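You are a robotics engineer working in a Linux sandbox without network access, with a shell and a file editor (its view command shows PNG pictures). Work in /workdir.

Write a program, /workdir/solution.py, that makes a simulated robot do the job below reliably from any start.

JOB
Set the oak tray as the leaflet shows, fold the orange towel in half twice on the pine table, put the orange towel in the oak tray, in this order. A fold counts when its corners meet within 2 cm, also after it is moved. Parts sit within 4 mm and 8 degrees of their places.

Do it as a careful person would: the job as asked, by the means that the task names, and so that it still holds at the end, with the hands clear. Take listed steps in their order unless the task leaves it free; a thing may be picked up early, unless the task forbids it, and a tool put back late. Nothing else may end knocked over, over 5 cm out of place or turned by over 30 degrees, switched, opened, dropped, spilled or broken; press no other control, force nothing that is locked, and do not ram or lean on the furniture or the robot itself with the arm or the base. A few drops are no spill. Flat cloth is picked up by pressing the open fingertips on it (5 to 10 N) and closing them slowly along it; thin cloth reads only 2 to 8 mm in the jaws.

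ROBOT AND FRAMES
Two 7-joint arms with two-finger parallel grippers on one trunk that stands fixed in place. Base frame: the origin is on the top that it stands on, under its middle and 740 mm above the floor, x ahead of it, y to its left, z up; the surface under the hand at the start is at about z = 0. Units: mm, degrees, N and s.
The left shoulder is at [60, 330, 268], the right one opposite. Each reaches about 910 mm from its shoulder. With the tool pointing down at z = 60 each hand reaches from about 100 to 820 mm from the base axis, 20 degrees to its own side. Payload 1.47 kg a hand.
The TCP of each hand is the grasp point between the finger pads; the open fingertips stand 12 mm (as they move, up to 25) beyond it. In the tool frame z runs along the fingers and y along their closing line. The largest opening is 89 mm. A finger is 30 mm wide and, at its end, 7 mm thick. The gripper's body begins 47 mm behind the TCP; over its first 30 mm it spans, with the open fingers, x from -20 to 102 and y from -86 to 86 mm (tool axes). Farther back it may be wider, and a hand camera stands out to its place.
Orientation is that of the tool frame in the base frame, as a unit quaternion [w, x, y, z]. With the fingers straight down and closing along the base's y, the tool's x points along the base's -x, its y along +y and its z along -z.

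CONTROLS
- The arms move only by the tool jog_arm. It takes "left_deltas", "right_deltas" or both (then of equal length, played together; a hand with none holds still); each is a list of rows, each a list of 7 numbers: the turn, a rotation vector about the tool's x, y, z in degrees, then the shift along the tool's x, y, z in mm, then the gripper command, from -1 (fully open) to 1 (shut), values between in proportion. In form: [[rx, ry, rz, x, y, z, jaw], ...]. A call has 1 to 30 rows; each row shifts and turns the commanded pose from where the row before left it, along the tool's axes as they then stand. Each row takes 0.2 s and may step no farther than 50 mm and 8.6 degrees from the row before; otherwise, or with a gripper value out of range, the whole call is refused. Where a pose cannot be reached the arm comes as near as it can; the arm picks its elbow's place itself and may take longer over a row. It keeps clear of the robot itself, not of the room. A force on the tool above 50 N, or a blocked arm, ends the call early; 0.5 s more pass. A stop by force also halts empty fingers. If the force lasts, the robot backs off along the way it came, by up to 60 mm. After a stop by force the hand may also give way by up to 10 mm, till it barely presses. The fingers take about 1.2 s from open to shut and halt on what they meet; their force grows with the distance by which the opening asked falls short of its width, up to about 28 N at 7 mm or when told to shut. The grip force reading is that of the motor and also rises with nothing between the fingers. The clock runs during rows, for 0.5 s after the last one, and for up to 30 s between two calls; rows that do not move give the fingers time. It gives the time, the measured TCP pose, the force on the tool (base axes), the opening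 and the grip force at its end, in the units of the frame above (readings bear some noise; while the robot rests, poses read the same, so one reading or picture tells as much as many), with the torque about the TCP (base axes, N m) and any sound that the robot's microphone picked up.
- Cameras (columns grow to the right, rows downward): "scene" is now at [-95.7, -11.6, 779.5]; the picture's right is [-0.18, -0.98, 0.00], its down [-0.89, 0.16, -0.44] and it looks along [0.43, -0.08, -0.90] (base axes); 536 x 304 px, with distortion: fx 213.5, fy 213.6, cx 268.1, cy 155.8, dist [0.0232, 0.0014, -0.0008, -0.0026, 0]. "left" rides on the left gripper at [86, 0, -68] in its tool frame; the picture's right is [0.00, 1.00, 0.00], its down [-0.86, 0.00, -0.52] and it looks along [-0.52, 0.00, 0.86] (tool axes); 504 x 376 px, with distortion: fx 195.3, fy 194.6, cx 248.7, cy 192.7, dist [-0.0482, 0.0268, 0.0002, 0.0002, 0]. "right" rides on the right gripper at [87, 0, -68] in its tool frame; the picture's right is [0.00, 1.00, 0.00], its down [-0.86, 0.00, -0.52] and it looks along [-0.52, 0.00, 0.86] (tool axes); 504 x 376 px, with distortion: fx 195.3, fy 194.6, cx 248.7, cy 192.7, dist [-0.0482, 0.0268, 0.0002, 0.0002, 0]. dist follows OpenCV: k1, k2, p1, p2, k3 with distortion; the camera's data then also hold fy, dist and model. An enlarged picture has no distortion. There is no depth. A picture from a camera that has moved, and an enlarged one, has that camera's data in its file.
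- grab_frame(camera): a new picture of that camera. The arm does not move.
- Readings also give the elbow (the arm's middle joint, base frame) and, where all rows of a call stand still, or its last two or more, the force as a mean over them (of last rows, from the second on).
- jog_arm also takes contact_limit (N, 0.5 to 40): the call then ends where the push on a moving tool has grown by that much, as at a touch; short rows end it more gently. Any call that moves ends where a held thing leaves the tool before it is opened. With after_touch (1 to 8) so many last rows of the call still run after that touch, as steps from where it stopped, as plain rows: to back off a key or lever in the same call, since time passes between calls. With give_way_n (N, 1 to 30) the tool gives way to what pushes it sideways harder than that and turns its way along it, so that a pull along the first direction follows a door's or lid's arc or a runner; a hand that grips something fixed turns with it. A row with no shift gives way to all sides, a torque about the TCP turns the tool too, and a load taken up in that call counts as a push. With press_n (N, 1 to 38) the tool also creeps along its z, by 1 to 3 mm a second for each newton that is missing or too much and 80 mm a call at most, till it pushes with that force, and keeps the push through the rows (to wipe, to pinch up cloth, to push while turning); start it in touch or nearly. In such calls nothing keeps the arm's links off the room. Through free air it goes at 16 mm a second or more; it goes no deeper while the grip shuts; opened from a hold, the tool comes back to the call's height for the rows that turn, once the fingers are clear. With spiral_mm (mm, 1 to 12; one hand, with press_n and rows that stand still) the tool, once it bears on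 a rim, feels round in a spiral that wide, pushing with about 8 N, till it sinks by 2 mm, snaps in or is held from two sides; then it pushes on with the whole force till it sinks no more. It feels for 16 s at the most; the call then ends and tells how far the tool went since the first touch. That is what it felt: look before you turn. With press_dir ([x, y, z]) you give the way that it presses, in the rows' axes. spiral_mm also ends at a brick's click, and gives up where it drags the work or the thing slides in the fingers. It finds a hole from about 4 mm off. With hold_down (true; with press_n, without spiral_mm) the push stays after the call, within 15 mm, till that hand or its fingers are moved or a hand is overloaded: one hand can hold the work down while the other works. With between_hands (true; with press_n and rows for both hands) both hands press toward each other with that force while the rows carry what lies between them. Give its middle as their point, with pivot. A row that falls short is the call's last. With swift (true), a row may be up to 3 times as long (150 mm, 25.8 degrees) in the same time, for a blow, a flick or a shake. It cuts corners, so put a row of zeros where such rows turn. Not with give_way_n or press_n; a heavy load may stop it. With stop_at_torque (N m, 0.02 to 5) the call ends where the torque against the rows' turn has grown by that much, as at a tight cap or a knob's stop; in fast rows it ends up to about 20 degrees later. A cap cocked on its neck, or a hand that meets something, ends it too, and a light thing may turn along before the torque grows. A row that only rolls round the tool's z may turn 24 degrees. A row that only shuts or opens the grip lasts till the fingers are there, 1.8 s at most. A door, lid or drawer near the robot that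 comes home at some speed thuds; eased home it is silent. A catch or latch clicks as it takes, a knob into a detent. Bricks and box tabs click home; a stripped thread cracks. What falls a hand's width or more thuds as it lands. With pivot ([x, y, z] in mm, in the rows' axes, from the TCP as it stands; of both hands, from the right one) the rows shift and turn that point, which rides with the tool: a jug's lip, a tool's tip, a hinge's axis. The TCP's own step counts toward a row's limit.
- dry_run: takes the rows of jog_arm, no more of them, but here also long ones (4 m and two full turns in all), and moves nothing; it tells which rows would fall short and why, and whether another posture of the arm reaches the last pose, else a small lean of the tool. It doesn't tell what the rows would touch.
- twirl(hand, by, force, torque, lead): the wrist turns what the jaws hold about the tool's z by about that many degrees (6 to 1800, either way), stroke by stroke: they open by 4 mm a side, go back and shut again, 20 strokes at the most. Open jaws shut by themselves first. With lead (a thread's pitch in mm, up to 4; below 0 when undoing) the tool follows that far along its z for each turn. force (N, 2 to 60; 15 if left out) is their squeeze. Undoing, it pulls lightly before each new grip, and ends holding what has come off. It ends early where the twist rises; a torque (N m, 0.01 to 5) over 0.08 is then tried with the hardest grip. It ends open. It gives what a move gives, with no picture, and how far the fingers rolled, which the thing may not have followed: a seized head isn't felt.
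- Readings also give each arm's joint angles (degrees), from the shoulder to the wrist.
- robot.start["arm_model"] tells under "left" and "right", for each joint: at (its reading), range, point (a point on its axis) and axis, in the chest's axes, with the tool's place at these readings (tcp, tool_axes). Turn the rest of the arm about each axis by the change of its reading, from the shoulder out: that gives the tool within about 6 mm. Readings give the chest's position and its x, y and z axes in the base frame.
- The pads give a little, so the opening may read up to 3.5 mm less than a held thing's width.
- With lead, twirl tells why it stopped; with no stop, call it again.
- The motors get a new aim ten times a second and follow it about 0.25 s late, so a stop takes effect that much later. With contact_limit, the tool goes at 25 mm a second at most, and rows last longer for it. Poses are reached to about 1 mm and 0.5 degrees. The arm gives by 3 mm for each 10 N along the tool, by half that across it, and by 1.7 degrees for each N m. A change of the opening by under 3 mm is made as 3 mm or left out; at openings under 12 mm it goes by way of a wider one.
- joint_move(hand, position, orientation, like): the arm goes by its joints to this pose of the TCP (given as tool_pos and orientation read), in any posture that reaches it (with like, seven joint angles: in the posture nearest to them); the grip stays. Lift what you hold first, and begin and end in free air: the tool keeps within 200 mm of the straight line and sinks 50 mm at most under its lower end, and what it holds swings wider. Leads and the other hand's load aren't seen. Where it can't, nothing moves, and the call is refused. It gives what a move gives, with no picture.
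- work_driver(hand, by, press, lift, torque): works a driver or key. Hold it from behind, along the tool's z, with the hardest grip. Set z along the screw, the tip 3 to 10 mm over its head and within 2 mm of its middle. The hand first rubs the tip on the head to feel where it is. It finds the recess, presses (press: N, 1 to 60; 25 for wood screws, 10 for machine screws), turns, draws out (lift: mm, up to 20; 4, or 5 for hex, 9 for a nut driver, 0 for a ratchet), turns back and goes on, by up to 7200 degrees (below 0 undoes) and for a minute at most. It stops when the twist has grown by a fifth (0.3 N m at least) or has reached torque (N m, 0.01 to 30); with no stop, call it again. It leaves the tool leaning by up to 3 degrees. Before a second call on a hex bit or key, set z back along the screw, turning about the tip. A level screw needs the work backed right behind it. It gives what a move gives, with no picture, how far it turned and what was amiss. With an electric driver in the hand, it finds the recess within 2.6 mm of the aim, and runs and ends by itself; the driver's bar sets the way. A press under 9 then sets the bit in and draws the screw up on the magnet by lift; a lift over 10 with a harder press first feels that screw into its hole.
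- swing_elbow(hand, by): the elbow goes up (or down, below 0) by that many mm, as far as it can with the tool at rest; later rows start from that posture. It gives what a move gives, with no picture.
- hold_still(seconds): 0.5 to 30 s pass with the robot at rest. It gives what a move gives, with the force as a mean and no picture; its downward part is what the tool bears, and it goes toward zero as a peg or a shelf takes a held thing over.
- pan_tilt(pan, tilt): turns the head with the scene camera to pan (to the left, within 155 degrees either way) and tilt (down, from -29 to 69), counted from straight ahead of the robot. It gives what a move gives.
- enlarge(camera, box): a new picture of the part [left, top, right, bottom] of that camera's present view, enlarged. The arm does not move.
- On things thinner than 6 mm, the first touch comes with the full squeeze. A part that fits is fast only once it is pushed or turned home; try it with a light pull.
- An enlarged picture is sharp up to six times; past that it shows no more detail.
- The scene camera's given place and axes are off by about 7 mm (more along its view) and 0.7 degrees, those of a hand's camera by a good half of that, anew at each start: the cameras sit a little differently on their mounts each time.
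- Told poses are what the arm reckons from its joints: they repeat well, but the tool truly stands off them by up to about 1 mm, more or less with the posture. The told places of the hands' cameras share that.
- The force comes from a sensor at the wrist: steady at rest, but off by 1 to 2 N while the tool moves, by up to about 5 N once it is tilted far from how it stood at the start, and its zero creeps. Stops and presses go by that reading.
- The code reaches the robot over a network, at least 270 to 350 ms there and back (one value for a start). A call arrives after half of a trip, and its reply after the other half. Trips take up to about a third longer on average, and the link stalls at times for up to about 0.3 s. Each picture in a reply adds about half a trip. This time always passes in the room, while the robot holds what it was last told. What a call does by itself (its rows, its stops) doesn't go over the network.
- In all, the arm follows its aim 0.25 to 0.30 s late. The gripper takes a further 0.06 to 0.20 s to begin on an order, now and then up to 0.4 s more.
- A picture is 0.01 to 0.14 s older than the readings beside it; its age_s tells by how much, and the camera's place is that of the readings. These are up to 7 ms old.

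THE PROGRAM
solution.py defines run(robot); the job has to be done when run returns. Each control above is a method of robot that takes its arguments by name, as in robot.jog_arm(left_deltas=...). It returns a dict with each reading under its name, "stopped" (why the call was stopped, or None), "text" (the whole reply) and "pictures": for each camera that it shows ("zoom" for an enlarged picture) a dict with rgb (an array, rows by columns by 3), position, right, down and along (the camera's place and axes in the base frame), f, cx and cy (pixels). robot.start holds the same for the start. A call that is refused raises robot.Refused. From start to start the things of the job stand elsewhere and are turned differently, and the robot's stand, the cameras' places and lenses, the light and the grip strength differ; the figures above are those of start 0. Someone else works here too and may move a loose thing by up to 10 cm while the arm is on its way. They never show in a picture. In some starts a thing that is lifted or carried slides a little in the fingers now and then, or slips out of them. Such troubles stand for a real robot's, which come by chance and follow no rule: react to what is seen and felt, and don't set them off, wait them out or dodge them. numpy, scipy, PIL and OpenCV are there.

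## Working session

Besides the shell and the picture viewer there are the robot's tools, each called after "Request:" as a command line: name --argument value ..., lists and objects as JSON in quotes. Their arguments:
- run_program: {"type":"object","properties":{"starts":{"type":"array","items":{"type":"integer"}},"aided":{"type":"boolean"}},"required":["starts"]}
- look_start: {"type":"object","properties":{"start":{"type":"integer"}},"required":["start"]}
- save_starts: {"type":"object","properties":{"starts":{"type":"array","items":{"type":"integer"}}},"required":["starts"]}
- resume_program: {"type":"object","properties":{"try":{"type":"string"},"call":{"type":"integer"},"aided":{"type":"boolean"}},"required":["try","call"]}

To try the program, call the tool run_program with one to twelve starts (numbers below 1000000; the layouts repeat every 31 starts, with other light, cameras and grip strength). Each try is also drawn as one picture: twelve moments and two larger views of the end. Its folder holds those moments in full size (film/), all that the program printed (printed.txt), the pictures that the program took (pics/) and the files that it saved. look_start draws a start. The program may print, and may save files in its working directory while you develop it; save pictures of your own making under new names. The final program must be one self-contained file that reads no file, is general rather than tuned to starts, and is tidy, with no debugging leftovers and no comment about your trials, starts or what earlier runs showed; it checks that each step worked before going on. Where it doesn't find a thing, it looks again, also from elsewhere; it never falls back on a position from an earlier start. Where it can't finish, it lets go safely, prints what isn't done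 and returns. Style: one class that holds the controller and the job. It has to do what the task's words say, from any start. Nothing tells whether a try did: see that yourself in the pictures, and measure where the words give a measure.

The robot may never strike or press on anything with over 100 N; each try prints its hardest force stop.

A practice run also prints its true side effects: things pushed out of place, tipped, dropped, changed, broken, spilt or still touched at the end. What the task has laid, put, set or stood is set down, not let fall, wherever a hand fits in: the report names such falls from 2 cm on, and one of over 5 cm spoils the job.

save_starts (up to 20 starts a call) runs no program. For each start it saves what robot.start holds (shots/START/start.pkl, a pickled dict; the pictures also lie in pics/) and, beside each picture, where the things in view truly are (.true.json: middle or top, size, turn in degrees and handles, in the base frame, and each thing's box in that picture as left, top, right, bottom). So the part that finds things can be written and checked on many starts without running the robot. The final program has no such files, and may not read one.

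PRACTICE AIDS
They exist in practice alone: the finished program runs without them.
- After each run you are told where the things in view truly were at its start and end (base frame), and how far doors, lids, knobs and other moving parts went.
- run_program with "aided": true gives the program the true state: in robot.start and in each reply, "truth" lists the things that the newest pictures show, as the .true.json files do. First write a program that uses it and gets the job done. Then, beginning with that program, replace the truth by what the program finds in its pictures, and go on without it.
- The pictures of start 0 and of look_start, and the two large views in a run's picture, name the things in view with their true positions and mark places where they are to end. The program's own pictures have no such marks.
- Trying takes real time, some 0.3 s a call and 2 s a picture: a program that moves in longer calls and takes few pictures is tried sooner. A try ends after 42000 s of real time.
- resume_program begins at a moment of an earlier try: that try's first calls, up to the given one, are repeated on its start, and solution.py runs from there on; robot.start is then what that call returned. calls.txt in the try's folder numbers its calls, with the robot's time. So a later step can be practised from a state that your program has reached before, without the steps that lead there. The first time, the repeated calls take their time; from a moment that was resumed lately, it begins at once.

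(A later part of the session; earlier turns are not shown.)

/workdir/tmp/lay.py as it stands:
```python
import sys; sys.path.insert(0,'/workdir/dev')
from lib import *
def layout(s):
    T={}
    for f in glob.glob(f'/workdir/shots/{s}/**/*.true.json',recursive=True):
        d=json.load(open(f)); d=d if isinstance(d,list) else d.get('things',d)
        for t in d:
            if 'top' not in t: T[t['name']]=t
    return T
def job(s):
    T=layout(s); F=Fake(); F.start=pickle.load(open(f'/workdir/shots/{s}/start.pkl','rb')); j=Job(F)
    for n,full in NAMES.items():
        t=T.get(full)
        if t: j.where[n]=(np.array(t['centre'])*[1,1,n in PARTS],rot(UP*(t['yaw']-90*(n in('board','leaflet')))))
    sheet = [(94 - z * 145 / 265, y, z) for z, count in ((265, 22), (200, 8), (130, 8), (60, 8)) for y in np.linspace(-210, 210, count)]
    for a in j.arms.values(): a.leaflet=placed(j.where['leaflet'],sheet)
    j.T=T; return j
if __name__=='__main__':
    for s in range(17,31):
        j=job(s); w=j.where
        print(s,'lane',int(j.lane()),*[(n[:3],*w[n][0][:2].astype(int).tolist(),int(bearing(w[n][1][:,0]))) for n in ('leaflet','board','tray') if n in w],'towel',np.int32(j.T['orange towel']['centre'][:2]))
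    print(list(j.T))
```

```bash
cd /workdir; cat src/3_arm.py src/4_control.py
```

```text
# ---------------------------------------------------------------- arm kinematics

class Arm:
    """One arm's kinematics, worked out for many postures (rows of joint angles) at once."""

    def __init__(self, hand, model):
        self.hand = hand
        self.zero, self.range, self.points, self.axes, self.tcp = (
            np.array(model[key], float) for key in ("at", "range", "point", "axis", "tcp"))
        self.range[[3, 5], 0] = 25, 3  # a straighter elbow or wrist is too near its singularity
        self.range[1, 1] = 36  # beyond it the elbow can no longer be swung outward
        self.tool_axes = np.array(model["tool_axes"]).T
        self.leaflet = np.array([[0.0, 0.0, -1e4]])

    def forward(self, postures):
        turn, shift, points, axes = np.eye(3)[None].repeat(len(postures), 0), SHOULDER[self.hand] * UP, [], []
        for point, axis, change in zip(self.points, self.axes, (postures - self.zero).T):
            points.append(turn @ point + shift)
            axes.append(turn @ axis)
            turn = turn @ rot(change[:, None] * axis)
            shift = points[-1] - turn @ point
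        return turn @ self.tcp + shift, turn @ self.tool_axes, np.stack(points, 1), np.stack(axes, 1)

    def reach(self, postures, pose, rounds):
        """The least joint changes toward a pose, as the robot's own controller makes them, and what is left."""
        postures = postures.copy()
        for _ in range(rounds):
            tcp, tool, points, axes = self.forward(postures)
            miss = np.c_[pose[0] - tcp, rotvec(pose[1] @ tool.transpose(0, 2, 1))]
            rates = np.concatenate([np.radians(np.cross(axes, tcp[:, None] - points)), axes], 2)
            step = (rates @ np.linalg.solve(rates.transpose(0, 2, 1) @ rates + 1e-3 * np.eye(6), miss[..., None]))[..., 0]
            postures += step / np.maximum(1, abs(step).max(1, keepdims=True) / 25)
        return postures, abs(miss).max(1)

    def postures(self, pose):
        out = bearing(pose[0] - SHOULDER[self.hand])
        roll = SIDE[self.hand] * wrap(out - split(pose[1])[0])
        seeds = np.array([[first, second, 0.8 * wrap(SIDE[self.hand] * out - first), 100, fifth, 50, roll - fifth]
                          for first in range(10, 171, 10) for second in (-85, -35, 40) for fifth in (-80, 0, 80)], float)
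        found, miss = self.reach(seeds, pose, 16)
        found = wrap(found[miss < 0.5])
        found = found[(found[:, 0] > 0) & (self.margin(found) > 0)]
        return found[np.unique(np.round(found / 4), axis=0, return_index=True)[1]]

    def room(self, postures):
        """The least margin to the leaflet or the table."""
        tcp, tool, points, axes = self.forward(postures)
        along, inward = SIDE[self.hand] * axes[:, 2], SIDE[self.hand] * axes[:, 1]
        sheet = (self.leaflet - points[0, 0]).T
        a, b, c = along @ sheet, inward @ sheet, np.cross(along, inward) @ sheet
        upper_arm = np.sqrt((a - a.clip(0, 290)) ** 2 + (b - b.clip(0, 85)) ** 2 + c ** 2).min(1) - 62
        links = np.stack([points[:, 3], points[:, [3, 5]].mean(1), points[:, 5], points[:, 6] - 97 * tool[:, :, 2]], 1)
        forearm = norm(links[:, :, None] - self.leaflet).min((1, 2)) - 75
        wrist = norm((tcp - 130 * tool[:, :, 2])[:, None] - self.leaflet).min(1) - 50
        return np.min([upper_arm, forearm, wrist, links[..., 2].min(1) - 140], 0)

    def margin(self, postures):
        """The least margin to a joint's stop."""
        return np.minimum(postures - self.range[:, 0], self.range[:, 1] - postures).min(1)

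    def rehearse(self, postures, poses):
        """The least room, and the least margin to a joint's stop, on the way through the poses from each posture."""
        margins = []
        for pose in poses:
            postures, miss = self.reach(postures, pose, 3)
            margins.append([self.room(postures), np.where(miss > 3, -miss - 20, self.margin(postures))])
        return np.min(margins, 0)


def coordinates(hand, pose, roll=0.0):
    """A pose as position, heading and lean, the heading unwound to where the wrist can roll."""
    heading, lean = split(pose[1])
    middle = bearing(pose[0] - SHOULDER[hand]) - SIDE[hand] * roll
    return np.r_[pose[0], middle + wrap(heading - middle), lean]


def tracks(starts, paths, step, turn):
    """Each hand's path cut into small steps, the hands passing their waypoints together."""
    rows = {hand: [starts[hand]] for hand in paths}
    for goals in zip(*paths.values()):
        ends = {hand: coordinates(hand, goal) for hand, goal in zip(paths, goals)}
        gaps = [ends[hand] - rows[hand][-1] for hand in paths]
        count = int(max(max(norm(gap[:3]) / step, (abs(gap[3]) + norm(gap[4:])) / turn) for gap in gaps)) + 1
        for hand in paths:
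            rows[hand] += list(np.linspace(rows[hand][-1], ends[hand], count + 1)[1:])
    return {hand: [(row[:3], rot(row[4:]) @ attitude(row[3])) for row in rows[hand]] for hand in paths}


# ---------------------------------------------------------------- controller and job

class Job:
    GRIP_HEIGHT = {"yellow": 4, "pink": 4, "teal": 4, "crock": 6, "cork": 6.5, "dish": 9, "soap": 7}
    HOLDER = {"cork": "crock", "soap": "dish"}
    SEAT_HEIGHT = {"cork": 25.5, "soap": 13}
    SURVEY = {"left": [(450, 300, 300, -135, 0, 0), (540, 320, 240, -90, 30, -20), (470, 260, 250, -45, 0, 0),
                       (480, 200, 210, -10, 28, -90), (500, 330, 230, 10, 22, 150), (480, 420, 280, -60, 20, 30),
                       (450, 500, 300, -90, 0, 0)],
              "right": [(450, -260, 300, 135, 0, 0), (580, -250, 240, 90, 30, 0), (520, -240, 230, 45, 0, 0),
                        (430, -270, 230, 0, 22, 180), (450, -110, 230, 0, 0, 0), (430, 80, 220, -15, 25, 110),
                        (520, -20, 230, -60, 0, 0)]}
    # x from the table's far edge, share of the strip's length and y from its right end, z, and the tool's angles
    PAGE_TURN = [(0, 1, -45, 75, 16, -35, 0), (-45, 1, -110, 101, 16, -15, -30), (-40, 0.5, 0, 101, 21, 5, -10),
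                 (-22, 0.25, 20, 95, 23, 10, 10), (-12, 0, 85, 104, 25, 10, 10), (-8, 0, 61, 97, 28, 10, 10),
                 (-6, 0, 46, 69, 30, 10, 10), (-4, 0, 32, 35, 30, 6, 10), (-9, 0, 12, 65, 30, 2, 10), (-40, 0, 30, 120, 30, 0, 10)]

    def __init__(self, robot):
        self.robot, self.last = robot, robot.start
        self.arms = {hand: Arm(hand, robot.start["arm_model"][hand]) for hand in SIDE}
        self.opening = {hand: FULL_OPEN for hand in SIDE}
        self.mount = {camera: np.zeros(6) for camera in ("scene", *SIDE)}
        self.lens = {hand: View(robot.start["pictures"][hand], np.zeros(6)) for hand in SIDE}
        for hand, lens in self.lens.items():
            lens.pose = compose(inverse(self.pose(hand)), lens.told)
        self.where, self.match, self.set, self.held = {}, {}, [], None
        self.cloth, self.edge, self.missed = np.zeros((0, 3)), None, []

    # ------------------------------------------------------------ moving

    def call(self, control, **arguments):
        reply = getattr(self.robot, control)(**arguments)
        if "left_tool_pos" in reply:
            self.last = reply
        if self.held:
            name, hand, hold = self.held
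            if "left the tool" in reply["text"] or self.width(hand) < 12:
                self.held = None
            else:
                self.where[name] = compose(self.pose(hand), inverse(hold))
        return reply

    def pose(self, hand):
        w, *vector = self.last[hand + "_orientation"]
        return np.array(self.last[hand + "_tool_pos"], float), Rotation.from_quat([*vector, w]).as_matrix()

    def width(self, hand):
        return self.last[hand + "_width"]

    def joints(self, hand):
        return np.array([self.last[hand + "_joint angles"]], float)

    def here(self, hand):
        return coordinates(hand, self.pose(hand), self.joints(hand)[0, 6])

    def jaw(self, hand):
        return float(1 - 2 * min(self.opening[hand] / FULL_OPEN, 1))

    def transit(self, hand, legs, end, sway):
        """The room of the arm and the hand while the joints turn from posture to posture, for many such ways."""
        arm, start = self.arms[hand], self.pose(hand)
        corners = np.r_[np.concatenate(hand_pieces(self.width(hand))), [[102, 0, -47]]]
        floor = min(placed(start, corners)[:, 2].min(), placed(end, corners)[:, 2].min(), 120) - 25
        margins = []
        for i in range(1, 2 * len(legs) - 2):
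            between = (legs[i // 2] + legs[(i + 1) // 2]) / 2
            tcp, tool = arm.forward(between)[:2]
            margins += [arm.room(between) + 4, tcp[:, 2] + (tool[:, 2] @ corners.T).min(1) - floor,
                        sway + 10 - norm(tcp - start[0] - i / (2 * len(legs) - 2) * (end[0] - start[0])),
                        tcp[:, 2] - min(start[0][2], end[0][2]) + 45]
        return np.min(margins, 0)

    def plan(self, hand, path, sway=150):
        """The room that the arm has along a path, and the postures to go through first if the present one won't do.

        The posture may change on the way to the path's start, or beforehand with the tool at rest.
        """
        arm, now, start = self.arms[hand], self.joints(hand), self.pose(hand)
        best = arm.rehearse(now, tracks({hand: self.here(hand)}, {hand: path}, 50, 12)[hand][1:]).min(), []
        for end, *rest in (path, [start, *path]):
            postures = arm.postures(end) if best[0] < 10 else []
            if len(postures):
                legs, change = np.linspace(now, postures, 5), abs(postures - now).max(1)
                if end is start:
                    legs = np.array([arm.reach(leg, start, 6)[0] for leg in legs])
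                room = arm.rehearse(postures, tracks({hand: coordinates(hand, end)}, {hand: rest}, 50, 12)[hand]).min(0)
                room = np.minimum(room, self.transit(hand, legs, end, sway))
                i = np.argmax(np.minimum(room, 16) - change / 40)
                size = change[i] / 40 if end is start else abs(postures[i, 0] - now[0, 0]) / 80
                if room[i] > best[0] + 2:
                    best = room[i], legs[[4] if size < 1 else [2, 4] if size < 2 else [1, 2, 3, 4], i]
        return best

    def ready(self, hand, path, sway=150, least=-6):
        """Goes to the start of a path, in a posture from which the arm can follow all of it."""
        room, legs = self.plan(hand, path, sway)
        if room < least:
            raise Setback(f"the {hand} arm has no room for that")
        with contextlib.suppress(self.robot.Refused):
            for leg in legs:
                (tcp,), (tool,) = self.arms[hand].forward(leg[None])[:2]
                *vector, w = Rotation.from_matrix(tool).as_quat().tolist()
                self.call("joint_move", hand=hand, position=tcp.tolist(), orientation=[w, *vector], like=leg.tolist())
        self.move(hand, path[0])

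    def follow(self, paths, step=45, **options):
        """Moves the hands through their waypoints. With a contact limit, tells whether something was touched."""
        rows = {}
        for hand, poses in tracks({hand: self.here(hand) for hand in paths}, paths, step, 8).items():
            arm, now = self.arms[hand], self.joints(hand)
            if arm.rehearse(now, poses)[0, 0] < min(-12, arm.room(now)[0] - 5):
                raise Setback(f"the {hand} arm would run out of room")
            steps = [compose(inverse(a), b) for a, b in zip(poses, poses[1:])]
            rows[hand + "_deltas"] = [np.r_[rotvec(turn), shift, self.jaw(hand)].tolist() for shift, turn in steps]
        for first in range(0, len(steps), 30):
            reply = self.call("jog_arm", **{key: value[first:first + 30] for key, value in rows.items()}, **options)
            if reply["stopped"] and "contact_limit" in options and "left the tool" not in reply["stopped"]:
                return True
            if reply["stopped"] or "out of reach" in reply["text"]:
                raise Setback(reply["stopped"] or "a pose is out of reach")
        return False

    def move(self, hand, *path, **options):
        return self.follow({hand: path}, **options)

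    def grip(self, hands, width):
        """Opens or shuts the jaws. A grip that stalls before it squeezes is eased and shut again."""
        self.opening.update({hand: width for hand in hands})
        self.call("jog_arm", **{hand + "_deltas": [[0] * 6 + [self.jaw(hand)]] for hand in hands})
        for hand in list(hands) * 2:
            if width == 0 and self.last[hand + "_gripper_force"] < 13:
                eased = 1 - 2 * min((self.width(hand) + 6) / FULL_OPEN, 1)
                self.call("jog_arm", **{hand + "_deltas": [[0] * 6 + [eased], [0] * 6 + [1]]})

    def grip_on_the_way(self, hand, width, shift):
        """Takes the jaws to an opening while the hand makes a short move."""
        before, self.opening[hand] = self.jaw(hand), width
        step = (np.array(shift) / 5 @ self.pose(hand)[1]).tolist()
        jaws = np.linspace(before, self.jaw(hand), 6)[1:].tolist()
        self.call("jog_arm", **{hand + "_deltas": [[0, 0, 0, *step, jaw] for jaw in jaws]})

    def press(self, hand, force, **options):
        self.call("jog_arm", **{hand + "_deltas": [[0] * 6 + [self.jaw(hand)]] * 7}, press_n=force, **options)

    def rise(self, hand, height):
        position, axes = self.pose(hand)
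        if position[2] < height - 5:
            self.move(hand, (at(position, height), axes), step=30)

    def park(self, hand):
        home = np.array([440.0, -470 * SIDE[hand], 290]), attitude(70 * SIDE[hand])
        if norm(self.pose(hand)[0] - home[0]) > 50:
            self.rise(hand, 170)
            if self.plan(hand, [home])[0] < 4:
                self.rise(hand, 260)
            self.ready(hand, [home], sway=200, least=-12)

    def clearance(self, points, ignore=(), table=True):
        """How near points come to the table, the cloths and the other things."""
        gaps = [points[:, 2].min() + 3] * table
        for name, pose in self.where.items():
            x, y, z = within(pose, points).T
            if name == "leaflet":
                gaps.append(np.maximum(0.877 * (x - 94) + 0.48 * z, abs(y) - 210).min())
            elif name == "tray":
                outside = np.max([abs(x) - 135, abs(y) - 140, z + 3 - np.where(x > 53, WELL_TOP, TRAY_RIM)], 0)
                in_bay = np.min([88 - abs(x - BAY_MIDDLE[0]), 131 - abs(y), z + 3 - TRAY_FLOOR], 0)
                gaps.append(np.maximum(outside, in_bay).min() + 99 * (name in ignore))
            elif name not in ignore:
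                gaps.append(SHAPES[name].distance(pose, points).min())
        if len(self.cloth):
            gaps.append(np.maximum(KDTree(self.cloth[:, :2]).query(points[:, :2])[0], points[:, 2] - 80).min() + 2)
        return min(gaps)

    # ------------------------------------------------------------ looking

    def view_of(self, camera, picture):
        pieces = [placed(self.pose(camera), piece) for piece in hand_pieces(self.width(camera))] if camera in SIDE else []
        return View(picture, self.mount[camera], pieces)

    def look(self, camera):
        return self.view_of(camera, self.call("grab_frame", camera=camera)["pictures"][camera])

    def close_up(self, hand, point, radius):
        lens = self.lens[hand]
        corners = within(self.pose(hand), point) + box((-radius, radius), (-radius, radius), [0]) @ lens.pose[1].T
        pixels = np.int32(np.clip(lens.project(corners), 0, np.array(lens.clear.shape[::-1]) - 1))
        if np.ptp(pixels, axis=0).min() < 40:
            return self.look(hand)
        reply = self.call("enlarge", camera=hand, box=np.r_[pixels.min(0), pixels.max(0)].tolist())
        return self.view_of(hand, reply["pictures"]["zoom"])

    def survey(self):
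        """Looks the table over with both hands, calibrates their cameras and finds everything."""
        views = {hand: [self.look(hand)] for hand in SIDE}
        self.follow({hand: [(at(self.pose(hand)[0] * [0.9, 1, 1], 300), self.pose(hand)[1])] for hand in SIDE})
        for stops in zip(*self.SURVEY.values()):
            self.follow({hand: [(np.array(stop[:3], float), attitude(*stop[3:]))] for hand, stop in zip(SIDE, stops)})
            for hand in SIDE:
                views[hand].append(self.look(hand))
        for hand in SIDE:
            self.mount[hand] = calibrate(views[hand])
            for view in views[hand]:
                view.remount(self.mount[hand])
        for name in ("leaflet", "tray", "board", *PARTS):
            self.where[name] = search(name, views["right"][2:] + views["left"][3:5], self.open_table(name))[1]
        self.cloth = Outline(views["left"][1:4], 12, self.bare_table()).inside
        self.edge = far_edge(views["left"] + views["right"])
        sheet = [(94 - z * 145 / 265, y, z) for z, count in ((265, 22), (200, 8), (130, 8), (60, 8))
                 for y in np.linspace(-210, 210, count)]
        for arm in self.arms.values():
            arm.leaflet = placed(self.where["leaflet"], sheet)

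    def open_table(self, name):
        if name == "leaflet":
            return GRID[..., 0] < 240
        x, y, _ = np.moveaxis(within(self.where["leaflet"], GRID), -1, 0)
        in_reach = np.min([norm(GRID - at(shoulder, 0)) for shoulder in SHOULDER.values()], 0) < 690
        return ((x > 105) | (abs(y) > 220)) & (abs(GRID[..., 0] - 450) < 270) & in_reach

    def bare_table(self):
        """The spots of an outline that are not on the tray or the board, whose wood is nearly the towel's colour."""
        return np.all([SHAPES[name].distance(self.where[name], Outline.SPOTS + 4 * UP) > 5 for name in ("tray", "board")], 0)

    def find_again(self, name, tried):
        """Looks the whole table over for a thing that is not at the spots tried."""
        self.park("left")
        self.rise("right", 200)
        views = []
        for stop in self.SURVEY["right"][1:]:
            self.ready("right", [(np.array(stop[:3], float), attitude(*stop[3:]))])
            views.append(self.look("right"))
        untried = np.all([norm(GRID - at(point, 0)) > 35 for point in tried], 0)
        self.where[name] = search(name, views, self.open_table(name) & untried)[1]

    def focus(self, name):
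        """The point to look at: a part's middle, or the tray's next empty well."""
        if name in PARTS:
            return np.minimum(self.where[name][0], [np.inf, np.inf, 55])
        empty = [(80, 0.8 * well[1], WELL_TOP) for part, well in WELLS.items() if part not in self.set]
        return placed(self.where[name], (empty + [(50, 0, WELL_TOP)])[0])

    def view_on(self, hand, name):
        """A close view of a thing, less what the parts in the hand or in the tray cover."""
        view = self.close_up(hand, self.focus(name), 75 if name in PARTS else 300 if self.held or "dish" in self.set else 150)
        for part in self.set * (name == "tray") + list(self.held[:1] if self.held else ()):
            view.hide(placed(self.where[part], SHAPES[part].points))
        return view

    def still_there(self, hand, name):
        view, before = self.view_on(hand, name), self.where[name]
        if name in PARTS:
            score, pose = refine(SHAPES[name], [view], before, [3, 3, 0], [0, 0, 4])
        else:
            score, pose = locate(name, [view], before, self.open_table(name))
        across = np.cross(pose[0] - before[0], unit(before[0] - view.pose[0]))
        return score > 0.45 * self.match[name] and norm(across) < (4 if name in PARTS else 6)

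    def keep_track(self, views, but):
        """Follows loose parts that someone has moved, so that the hands keep clear of them."""
        for name in set(BRIGHT_PARTS) - {but, *self.set, self.held and self.held[0]}:
            points = placed(self.where[name], 0.7 * SHAPES[name].points)[None]
            in_sight = [view for view in views if sample(view.clear, view.project(points)).all()]
            if in_sight and colour_vote(SHAPES[name].colour, in_sight, points).mean() < 0.1:
                score, pose = search(name, views, self.open_table(name) & (norm(GRID - at(points[0, 0], 0)) < 125))
                if score > 0.25:
                    self.where[name] = pose

    def inspect(self, name):
        """Measures a thing from opposite sides, and searches for it if it has gone."""
        tried, height = [], 210 if name == "tray" and "dish" in self.set else 150
        for attempt in range(6):
            middle, paths = self.focus(name), {}
            for hand in ("right", "left")[:1 + (name in PARTS)]:
                out = bearing(middle - SHOULDER[hand]) / 2 + 25 * (attempt % 2)
                headings = sorted((out - 75, out + 75), key=lambda heading: abs(heading - self.here(hand)[3]))
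                paths[hand] = [(at(middle, height) + 15 * toward(heading), attitude(heading)) for heading in headings]
            hand = self.held[1] if self.held else max(paths, key=lambda hand: min(self.plan(hand, paths[hand])[0], 4))
            self.park(other(hand))
            self.rise(hand, 150)
            self.ready(hand, paths[hand])
            views, wide = [self.view_on(hand, name)], [self.look(hand)]
            self.move(hand, paths[hand][1])
            views.append(self.view_on(hand, name))
            self.keep_track(wide + [self.look(hand)], name)
            score, pose = locate(name, views, self.where[name], self.open_table(name))
            if score > 0.32 - 0.01 * attempt:
                self.where[name], self.match[name] = pose, score
                if norm(self.focus(name) - middle) < 30:
                    return views
            elif attempt % 2:
                tried.append(middle)
                self.find_again(name, tried)
        raise Setback(f"the {name} is not to be seen")
```

```bash
cd /workdir; cat src/5_tray.py src/2_cloth.py
```

```text
    # ------------------------------------------------------------ setting the tray

    def seat(self, name):
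        """The pose in which a part is to end."""
        if name in self.HOLDER:
            holder = self.where[self.HOLDER[name]]
            return holder[0] + self.SEAT_HEIGHT[name] * UP, rot(UP * bearing(holder[1][:, 0]))
        height = TRAY_FLOOR + SHAPES[name].rest_height(np.eye(3))
        return compose(self.where["tray"], (at(WELLS[name], height), np.eye(3)))

    def seated(self, name):
        off, turn = compose(inverse(self.seat(name)), self.where[name])
        aligned = SHAPES[name].round or abs(wrap(bearing(turn[:, 0]), 180)) < 6
        centred = norm(off[:2]) < (3 if name == "soap" else 5)
        down = abs(off[2]) < (4 if name in ("crock", "cork", "dish") else 10)
        return centred and aligned and down and angle_between(turn[:, 2], UP) < 7

    def holds(self, name, pitches):
        """Ways to take a part: the tool's pose in the part's frame, and the part's width between the fingers."""
        shape, axes = SHAPES[name], self.where[name][1]
        level = bearing(axes[2]) if shape.round else 0
        for yaw, pitch in itertools.product(range(0, 360, 15 if shape.round else 90), pitches):
            tool = attitude(level + yaw) @ rot(LEFT * pitch)
            width = np.ptp(shape.points @ tool[:, 1])
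            if width < 65 and abs(axes[2] @ tool[:, 1]) < (0.45 if axes[2, 2] > 0.7 else 0.2):
                yield (self.GRIP_HEIGHT[name] * UP - (tip_length(width) - 6) * tool[:, 2], tool), width

    def route(self, grasp, target):
        """Over a part, down to it, up over everything, across and down."""
        return [(at(grasp[0] - 50 * grasp[1][:, 2], 160), grasp[1]), (grasp[0] - 50 * grasp[1][:, 2], grasp[1]), grasp,
                (at(grasp[0], 150), grasp[1]), (at(target[0], 150), target[1]), target]

    def choose(self, name, hands, pitches, goals):
        """The hand, hold and goal with the most room for the fingers and the arm at both ends."""
        options = []
        for hold, width in self.holds(name, pitches):
            grasp = compose(self.where[name], hold)
            gap = min(self.clearance(placed(grasp, hand_cloud(w)), [name]) for w in (width, width + 16))
            options.append((min(gap, 10) - abs(wrap(split(grasp[1])[0] - 20)) / 90, gap, hold, width, grasp))
        trials = []
        for merit, gap, hold, width, grasp in sorted(options, key=lambda option: -option[0])[:8]:
            ranked, cloud = [], hand_cloud(width + 12)
            for goal in goals:
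                target = compose(goal, hold)
                end_gap = self.clearance(placed(target, cloud), [name, self.HOLDER.get(name)])
                turn = norm(rotvec(target[1] @ grasp[1].T))
                ranked.append((merit + min(end_gap, 10) - turn / 120, min(gap, end_gap), hold, width, grasp, goal))
            trials += sorted(ranked, key=lambda trial: -trial[0])[:8]
        best = None
        for _, gap, hold, width, grasp, goal in sorted(trials, key=lambda trial: -trial[0]):
            for hand in hands:
                if best is None or min(3 * gap, 8) > best[0]:
                    room = min(self.plan(hand, self.route(grasp, compose(goal, hold)))[0], 3 * gap, 8)
                    if best is None or room > best[0]:
                        best = room, hand, hold, width, goal
        if best is None or best[0] < -6:
            raise Setback(f"there is no room to take the {name}")
        return best[1:]

    def fetch(self, name, hand, hold, width, goal):
        """Takes a part and brings it over its goal, no higher than the things in its way call for."""
        route = self.route(compose(self.where[name], hold), compose(goal, hold))
        self.park(other(hand))
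        self.opening[hand] = width + 16
        self.ready(hand, route)
        for stage, care in zip(route[1:3], ({}, {"contact_limit": 5})):
            if not self.still_there(hand, name):
                raise Setback(f"the {name} has moved")
            if self.move(hand, stage, **care):
                raise Setback(f"the fingers met something on the way to the {name}")
        self.grip([hand], 0)
        if abs(self.width(hand) + 0.5 - width) > 5:
            raise Setback(f"the jaws did not get the {name}")
        self.held = name, hand, hold
        cloud = np.r_[hand_cloud(width), within(hold, SHAPES[name].points)]
        for height in range(int(max(route[2][0][2], route[5][0][2])) + 30, 200, 10):
            way = [(at(position, height), axes) for position, axes in route[3:5]]
            poses = tracks({hand: coordinates(hand, way[0])}, {hand: way[1:]}, 15, 8)[hand]
            if self.clearance(np.concatenate([placed(pose, cloud) for pose in poses]), [name]) > 30:
                break
        self.move(hand, *way, step=30)

    def let_go(self, hand, extra=12):
        self.held = None
        self.grip([hand], self.width(hand) + extra)
        self.rise(hand, 160)
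        self.opening[hand] = FULL_OPEN

    def free_spots(self, name):
        """Spots on the table that the right hand can reach, the clearest first."""
        spots = [p for p in box(range(420, 640, 20), range(-200, 240, 20), [5]) if norm((p - SHOULDER["right"])[:2]) < 660]
        spots.sort(key=lambda p: norm(p - [440, np.clip(self.where[name][0][1], 0, 160), 0]))
        return sorted(spots, key=lambda p: -min(self.clearance(p + ring(0, 25), [name], table=False), 20))

    def set_down(self, spot):
        """Lowers the held part onto the table, turned as it is."""
        name, hand, hold = self.held
        axes = self.where[name][1]
        target = compose((at(spot, SHAPES[name].rest_height(axes)), axes), hold)
        if norm((self.pose(hand)[0] - target[0])[:2]) > 20:
            self.rise(hand, 150)
            self.ready(hand, [(at(target[0], 150), target[1]), target])
        self.move(hand, raised(target, 25), step=30)
        self.move(hand, raised(target, -6), contact_limit=3, step=3)
        self.let_go(hand, 20)

    def stand_up(self, name):
        """Stands a part upright on a free spot of the table, where the right hand can take it."""
        height = SHAPES[name].rest_height(np.eye(3))
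        goals = [(at(spot, height), axes) for spot in self.free_spots(name)[:12:2] for axes in turned(45)]
        pitches = (0,) if self.where[name][1][2, 2] > 0.7 else (-65, -45, -35, 35, 45, 65)
        hand, hold, width, goal = self.choose(name, ("right", "left"), pitches, goals)
        self.fetch(name, hand, hold, width, goal)
        self.set_down(goal[0])

    def insert(self, name):
        """Takes an upright part and lowers it into its place, trying spots round about while it lands on a rim."""
        goals = [compose(self.seat(name), (np.zeros(3), axes)) for axes in turned(30 if SHAPES[name].round else 180)]
        hand, hold, width, goal = self.choose(name, ["right"], [0], goals)
        over_seat = compose(inverse(self.seat(name)), compose(goal, hold))
        self.fetch(name, hand, hold, width, goal)
        if not self.still_there(hand, self.HOLDER.get(name, "tray")):
            self.inspect_tray()
        target = compose(self.seat(name), over_seat)
        self.move(hand, (at(target[0], self.pose(hand)[0][2]), target[1]), raised(target, 32), step=25)
        for radius, angle in [(0, 0), *itertools.product((3, 6), range(0, 360, 60))]:
            aim = target[0] + radius * toward(angle + 10 * radius), target[1]
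            if radius:
                lifted = raised(self.pose(hand), 15)
                self.move(hand, lifted, (at(aim[0], lifted[0][2]), aim[1]), step=8)
            self.move(hand, raised(aim, -3), contact_limit=3, step=2.5)
            if self.pose(hand)[0][2] - target[0][2] > 4:
                self.press(hand, 8)
            if name in self.HOLDER or self.pose(hand)[0][2] - target[0][2] < 9.5:
                self.let_go(hand)
                self.where[name] = compose(aim, inverse(hold))
                return
        raise Setback(f"the {name} does not go in")

    def press_cork(self, hand):
        """Pushes the cork home with the shut fingertips, no harder than it takes."""
        position = self.where["cork"][0]
        home = spot(position, attitude(20), self.seat("crock")[0][2] + self.SEAT_HEIGHT["cork"] + 10.5)
        self.opening[hand] = 8
        self.ready(hand, [raised(home, 70), home])
        self.move(hand, raised(home, 16), step=25)
        self.move(hand, raised(home, -3), contact_limit=3, step=2.5)
        for force in (12, 24, 36):
            self.press(hand, force)
            if self.pose(hand)[0][2] < home[0][2] + 1:
                break
        self.rise(hand, 150)
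        self.opening[hand] = FULL_OPEN

    def level_camera(self):
        """The tray lies on the table, so the height at which it is seen is an error of the right camera's mount."""
        views = self.inspect("tray")
        seen = np.array([placed(fit_wells(view, self.where["tray"], WELLS.values(), True), at(WELLS["teal"], 0))
                         for view in views])
        errors = seen - at(seen.mean(0), 0)
        self.mount["right"][:3] -= np.mean([error @ view.told[1] for error, view in zip(errors, views)], 0)

    def inspect_tray(self):
        """Measures the tray, finely by its empty wells. The parts set in it go along if it has been moved."""
        before = self.where["tray"]
        views = self.inspect("tray")
        level = at(self.where["tray"][0], 0), self.where["tray"][1]
        wells = [well for name, well in WELLS.items() if name not in self.set]
        first, second = (fit_wells(view, level, wells, False) if wells else level for view in views)
        self.where["tray"] = (first[0] + second[0]) / 2, rot(rotvec(second[1] @ first[1].T) / 2) @ first[1]
        if norm(self.where["tray"][0] - before[0]) > 8:
            for name in self.set:
                self.where[name] = compose(self.where["tray"], compose(inverse(before), self.where[name]))
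        return views

    def check_tray(self):
        """Whether all parts show in their places; those that don't are to be set anew."""
        views = self.inspect_tray()
        for view in views:
            view.clear[:] = 1
        for name in set(self.set) - set(self.HOLDER.values()):
            points = placed(self.where[name], 0.9 * SHAPES[name].points)
            if colour_vote(SHAPES[name].colour, views, points[None]).mean() < 0.1:
                self.set.remove(name)
        return len(self.set) == len(PARTS)

    def make_room(self, name):
        """Measures the loose parts near a part anew, and moves one away that is close beside it."""
        gaps = {near: norm(self.where[near][0] - self.where[name][0]) for near in PARTS if near not in (name, *self.set)}
        for near in sorted(gaps, key=gaps.get)[:3]:
            if gaps[near] < 160:
                self.inspect(near)
            if norm(self.where[near][0] - self.where[name][0]) < 60:
                return self.stand_up(near)

    def set_part(self, name):
        setbacks = pressed = 0
        for attempt in range(14):
            try:
                if setbacks >= 2:
                    setbacks = 0
                    self.make_room(name)
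                if name in WELLS and attempt == 0:
                    self.inspect_tray()
                self.inspect(name)
                if name in WELLS and attempt and not self.seated(name):
                    self.inspect_tray()
                off, turn = compose(inverse(self.seat(name)), self.where[name])
                in_mouth = name == "cork" and norm(off[:2]) < 5 and turn[2, 2] > 0.97
                if in_mouth and not (pressed and self.seated(name)):
                    pressed += 1
                    self.press_cork("right")
                elif self.seated(name):
                    return self.set.append(name)
                elif turn[2, 2] < 0.7 or norm((self.where[name][0] - SHOULDER["right"])[:2]) > 690:
                    self.stand_up(name)
                else:
                    self.insert(name)
            except Setback as setback:
                print(f"Trying again: {setback}")
                setbacks += 1
                self.free_hands()
        raise Setback(f"the {name} is not in its place")

    def free_hands(self):
        for free in self.free_spots(self.held[0])[:40:5] if self.held else ():
            with contextlib.suppress(Setback):
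                if self.held:
                    self.set_down(free)
        for hand in SIDE:
            if self.opening[hand] < FULL_OPEN:
                self.let_go(hand, 12 * (self.opening[hand] == 0))

    def set_tray(self):
        self.level_camera()
        for _ in range(3):
            for name in PARTS:
                if name not in self.set:
                    self.set_part(name)
            if self.check_tray():
                return
        raise Setback("the parts do not stay in their places")


def cloth_patch(redness, share):
    """The largest patch that is redder than wood, cut off at a share of its own redness: its mask and its border."""
    level, mask, border = 0.52, np.zeros(redness.shape, bool), np.zeros((1, 2), np.int32)
    for _ in range(2):
        loops = cv2.findContours(cv2.morphologyEx(np.uint8(redness > level), cv2.MORPH_OPEN, np.ones((3, 3))),
                                 cv2.RETR_EXTERNAL, cv2.CHAIN_APPROX_NONE)[0]
        if loops:
            border = max(loops, key=cv2.contourArea)[:, 0]
            mask = cv2.fillPoly(np.zeros(redness.shape, np.uint8), [border], 1) > 0
            level = share * np.median(redness[mask])
    return mask, border


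class Outline:
    """The border of the towel on a level, where all views that show a spot agree on its colour."""
    SPOTS = np.stack(np.meshgrid(np.arange(250, 800, 1.5), np.arange(-560, 660, 1.5), 0.0, indexing="ij"), -1)[:, :, 0]

    def __init__(self, views, height, allowed, share=0.54):
        pixels = [view.project(self.SPOTS + height * UP) for view in views]
        seen = np.array([sample(view.clear, px) for view, px in zip(views, pixels)]) > 0
        redness = np.where(seen, [sample(view.redness(), px) for view, px in zip(views, pixels)], 9).min(0)
        mask, border = cloth_patch(redness * (seen.any(0) & allowed), share)
        self.inside, self.area = self.SPOTS[::3, ::3][mask[::3, ::3]], 1.5 ** 2 * mask.sum()
        if self.area < 4000:
            raise Setback("the towel is not to be seen")
        loop = gaussian_filter1d(self.SPOTS[border[:, 1], border[:, 0]], 1.2, axis=0, mode="wrap")
        self.points = along_loop(loop, int(norm(np.roll(loop, 1, 0) - loop).sum() / 2) + 1)[0]
        self.middle = (self.points.min(0) + self.points.max(0)) / 2

    def tips(self):
        """The corners, sharpest first: each one's point, the direction into the cloth, and its angle."""
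        back, ahead = (unit(np.roll(self.points, shift, 0) - self.points) for shift in (14, -14))
        angles = np.where(np.cross(ahead, back)[:, 2] > 0, angle_between(ahead, back), 180)
        sharp = np.flatnonzero((angles < 135) & (angles == minimum_filter1d(angles, 25, mode="wrap")))
        return [(self.points[i], bearing(ahead[i] + back[i]), angles[i]) for i in sharp[np.argsort(angles[sharp])]]

    def frame(self, along):
        """The pose and half sizes of the rectangle round the cloth, its x axis the long side nearest to `along`."""
        middle, sides, angle = cv2.minAreaRect(np.float32(self.points[:, :2]))
        angle = along + wrap(angle + 90 * (sides[1] > sides[0]) - along, 180)
        return (at(middle, 0), rot(UP * angle)), np.array([max(sides), min(sides)]) / 2

    def corner(self, along, *signs):
        """The tip nearest to that corner of the frame whose x and y have these signs."""
        pose, half = self.frame(along)
        corner = placed(pose, at(half * signs, 0))
        return min(self.tips(), key=lambda tip: norm(tip[0] - corner), default=(corner, 0, 180))

    def section(self, pose, low, high):
        """Where the two sides of the cloth cross the y axis of a pose, on average over a stretch of its x axis."""
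        x, y, _ = within(pose, self.points).T
        sides = [y[(x > low) & (x < high) & (y * side > 0)] for side in (-1, 1)]
        return np.array([np.median(side) if len(side) else 0 for side in sides])


def far_edge(views):
    """The x at which all views show the table's top to end."""
    spots = np.stack(np.meshgrid(np.arange(600, 900), np.arange(-450, 400, 10), 0.0, indexing="ij"), -1)[:, :, 0]
    steps, seen = 0, 20
    for view in views:
        near, far = (view.project(spots + side * AHEAD) for side in (-2.5, 2.5))
        step, clear = norm(sample(view.lab, near) - sample(view.lab, far)), sample(view.clear, near) & sample(view.clear, far)
        steps, seen = steps + (clear * step / (step + 15)).sum(1), seen + clear.sum(1)
    return spots[(steps / seen).argmax(), 0, 0] + 2


def hanging_patch(view):
    """The pixels of the cloth that hangs into a view from above, with its paler rims."""
    redness = view.redness() * view.clear
    labels = cv2.connectedComponents(np.uint8(redness > 0.38))[1]
    return np.argwhere(np.isin(labels, labels[3][minimum_filter1d(redness[3], 5) > 0.5]))[:, ::-1]


def lowest_corner(views):
    """The lowest point of a hanging cloth, where the lines of sight to it meet; None if a view doesn't show it."""
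    eyes, crossers = [], []
    for view in views:
        pixels = hanging_patch(view)
        if len(pixels) < 150:
            return None
        rays = view.sight(pixels) @ view.pose[1].T
        slopes = rays[:, 2] / np.maximum(rays @ unit(at(view.pose[1][:, 2], 0)), 0.05)
        ray = unit(rays[slopes < slopes.min() + 0.008].mean(0))
        eyes.append(view.pose[0])
        crossers.append(np.eye(3) - np.outer(ray, ray))
    return np.linalg.lstsq(np.concatenate(crossers), np.concatenate([c @ e for c, e in zip(crossers, eyes)]))[0]
```

```bash
cd /workdir; cat tmp/r47.py; cat tmp/r7.py
```

```text
from r7 import *
def m(j,h,p):
    a=j.arms[h]; Q=a.postures(p[0])
    return int(a.rehearse(Q,tracks({h:coordinates(h,p[0])},{h:p[1:]},50,12)[h]).min(0).max()) if len(Q) else -99
if __name__=='__main__':
 for s in (0,2,4,5,8,11,14,17,18,19,22,23,27,30):
  j=setj(s); tray=j.where['tray']; B=placed(tray,BAY_MIDDLE); along=wrap(bearing(tray[1][:,0])+45,180)-45; end=B+rot(UP*along)@[52,-68,0]; out=[]
  for hang in (42,55):
    for k in (1,.75,.5,.25,0):
      A=lambda t:attitude(along+25*t*k,40+(hang-40)*t,along+90-65*t*k)
      out.append(m(j,'right',[spot(end-b*toward(along-65),A(t),z) for b,z,t in ((215,305,1),(230,235,1),(165,185,.85),(70,108,.5),(20,51,.2),(0,23,0))]))
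  print(s,B[:2].astype(int),out)
from lay import *
def setj(s):
    j=job(s)
    for n in PARTS: j.where[n]=j.seat(n)
    return j
def ev(j,h,path,width=4,skip=0):
    a=j.arms[h]; Q=a.postures(path[0])
    if not len(Q): return 'none'
    tr=tracks({h:coordinates(h,path[0])},{h:path[1:]},50,12)[h]
    r=a.rehearse(Q,tr); k=np.minimum(np.minimum(r[0],r[1]*1.5),20+r[1]/10).argmax(); cl=hand_cloud(width)
    gap=j.clearance(np.concatenate([placed(p,cl) for p in tr]),table=False)
    return f"{r[0,k]:3.0f}/{r[1,k]:3.0f}@{Q[k,0]:3.0f} g{gap:3.0f}"
if __name__=='__main__':
  for s in (26,2,7,21,5,18,17):
    j=setj(s); y=j.lane(); tail=np.array([525,y+60,150]); out=[]
    for lean,to,e in ((50,30,15),(50,40,15),(55,36,15),(45,36,15)):
        path=[(tail-130*SIDEWAYS[:,2],SIDEWAYS),(tail,SIDEWAYS)]+[spot([x,y],attitude(70,l,to),z) for x,z,l in ((470,330,30),(420,262,25),(600,205,40),(700,110,lean-5),(715,25,lean-5))]
        path+=[spot([x,y],attitude(45,l,to),z) for x,z,l in ((640,330,lean-5),(748,300,lean),(748,50,lean),(680,20,lean-8),(450,10,e))]
        out.append(ev(j,'right',path))
    print(s,int(y),*out,sep=' | ')
```

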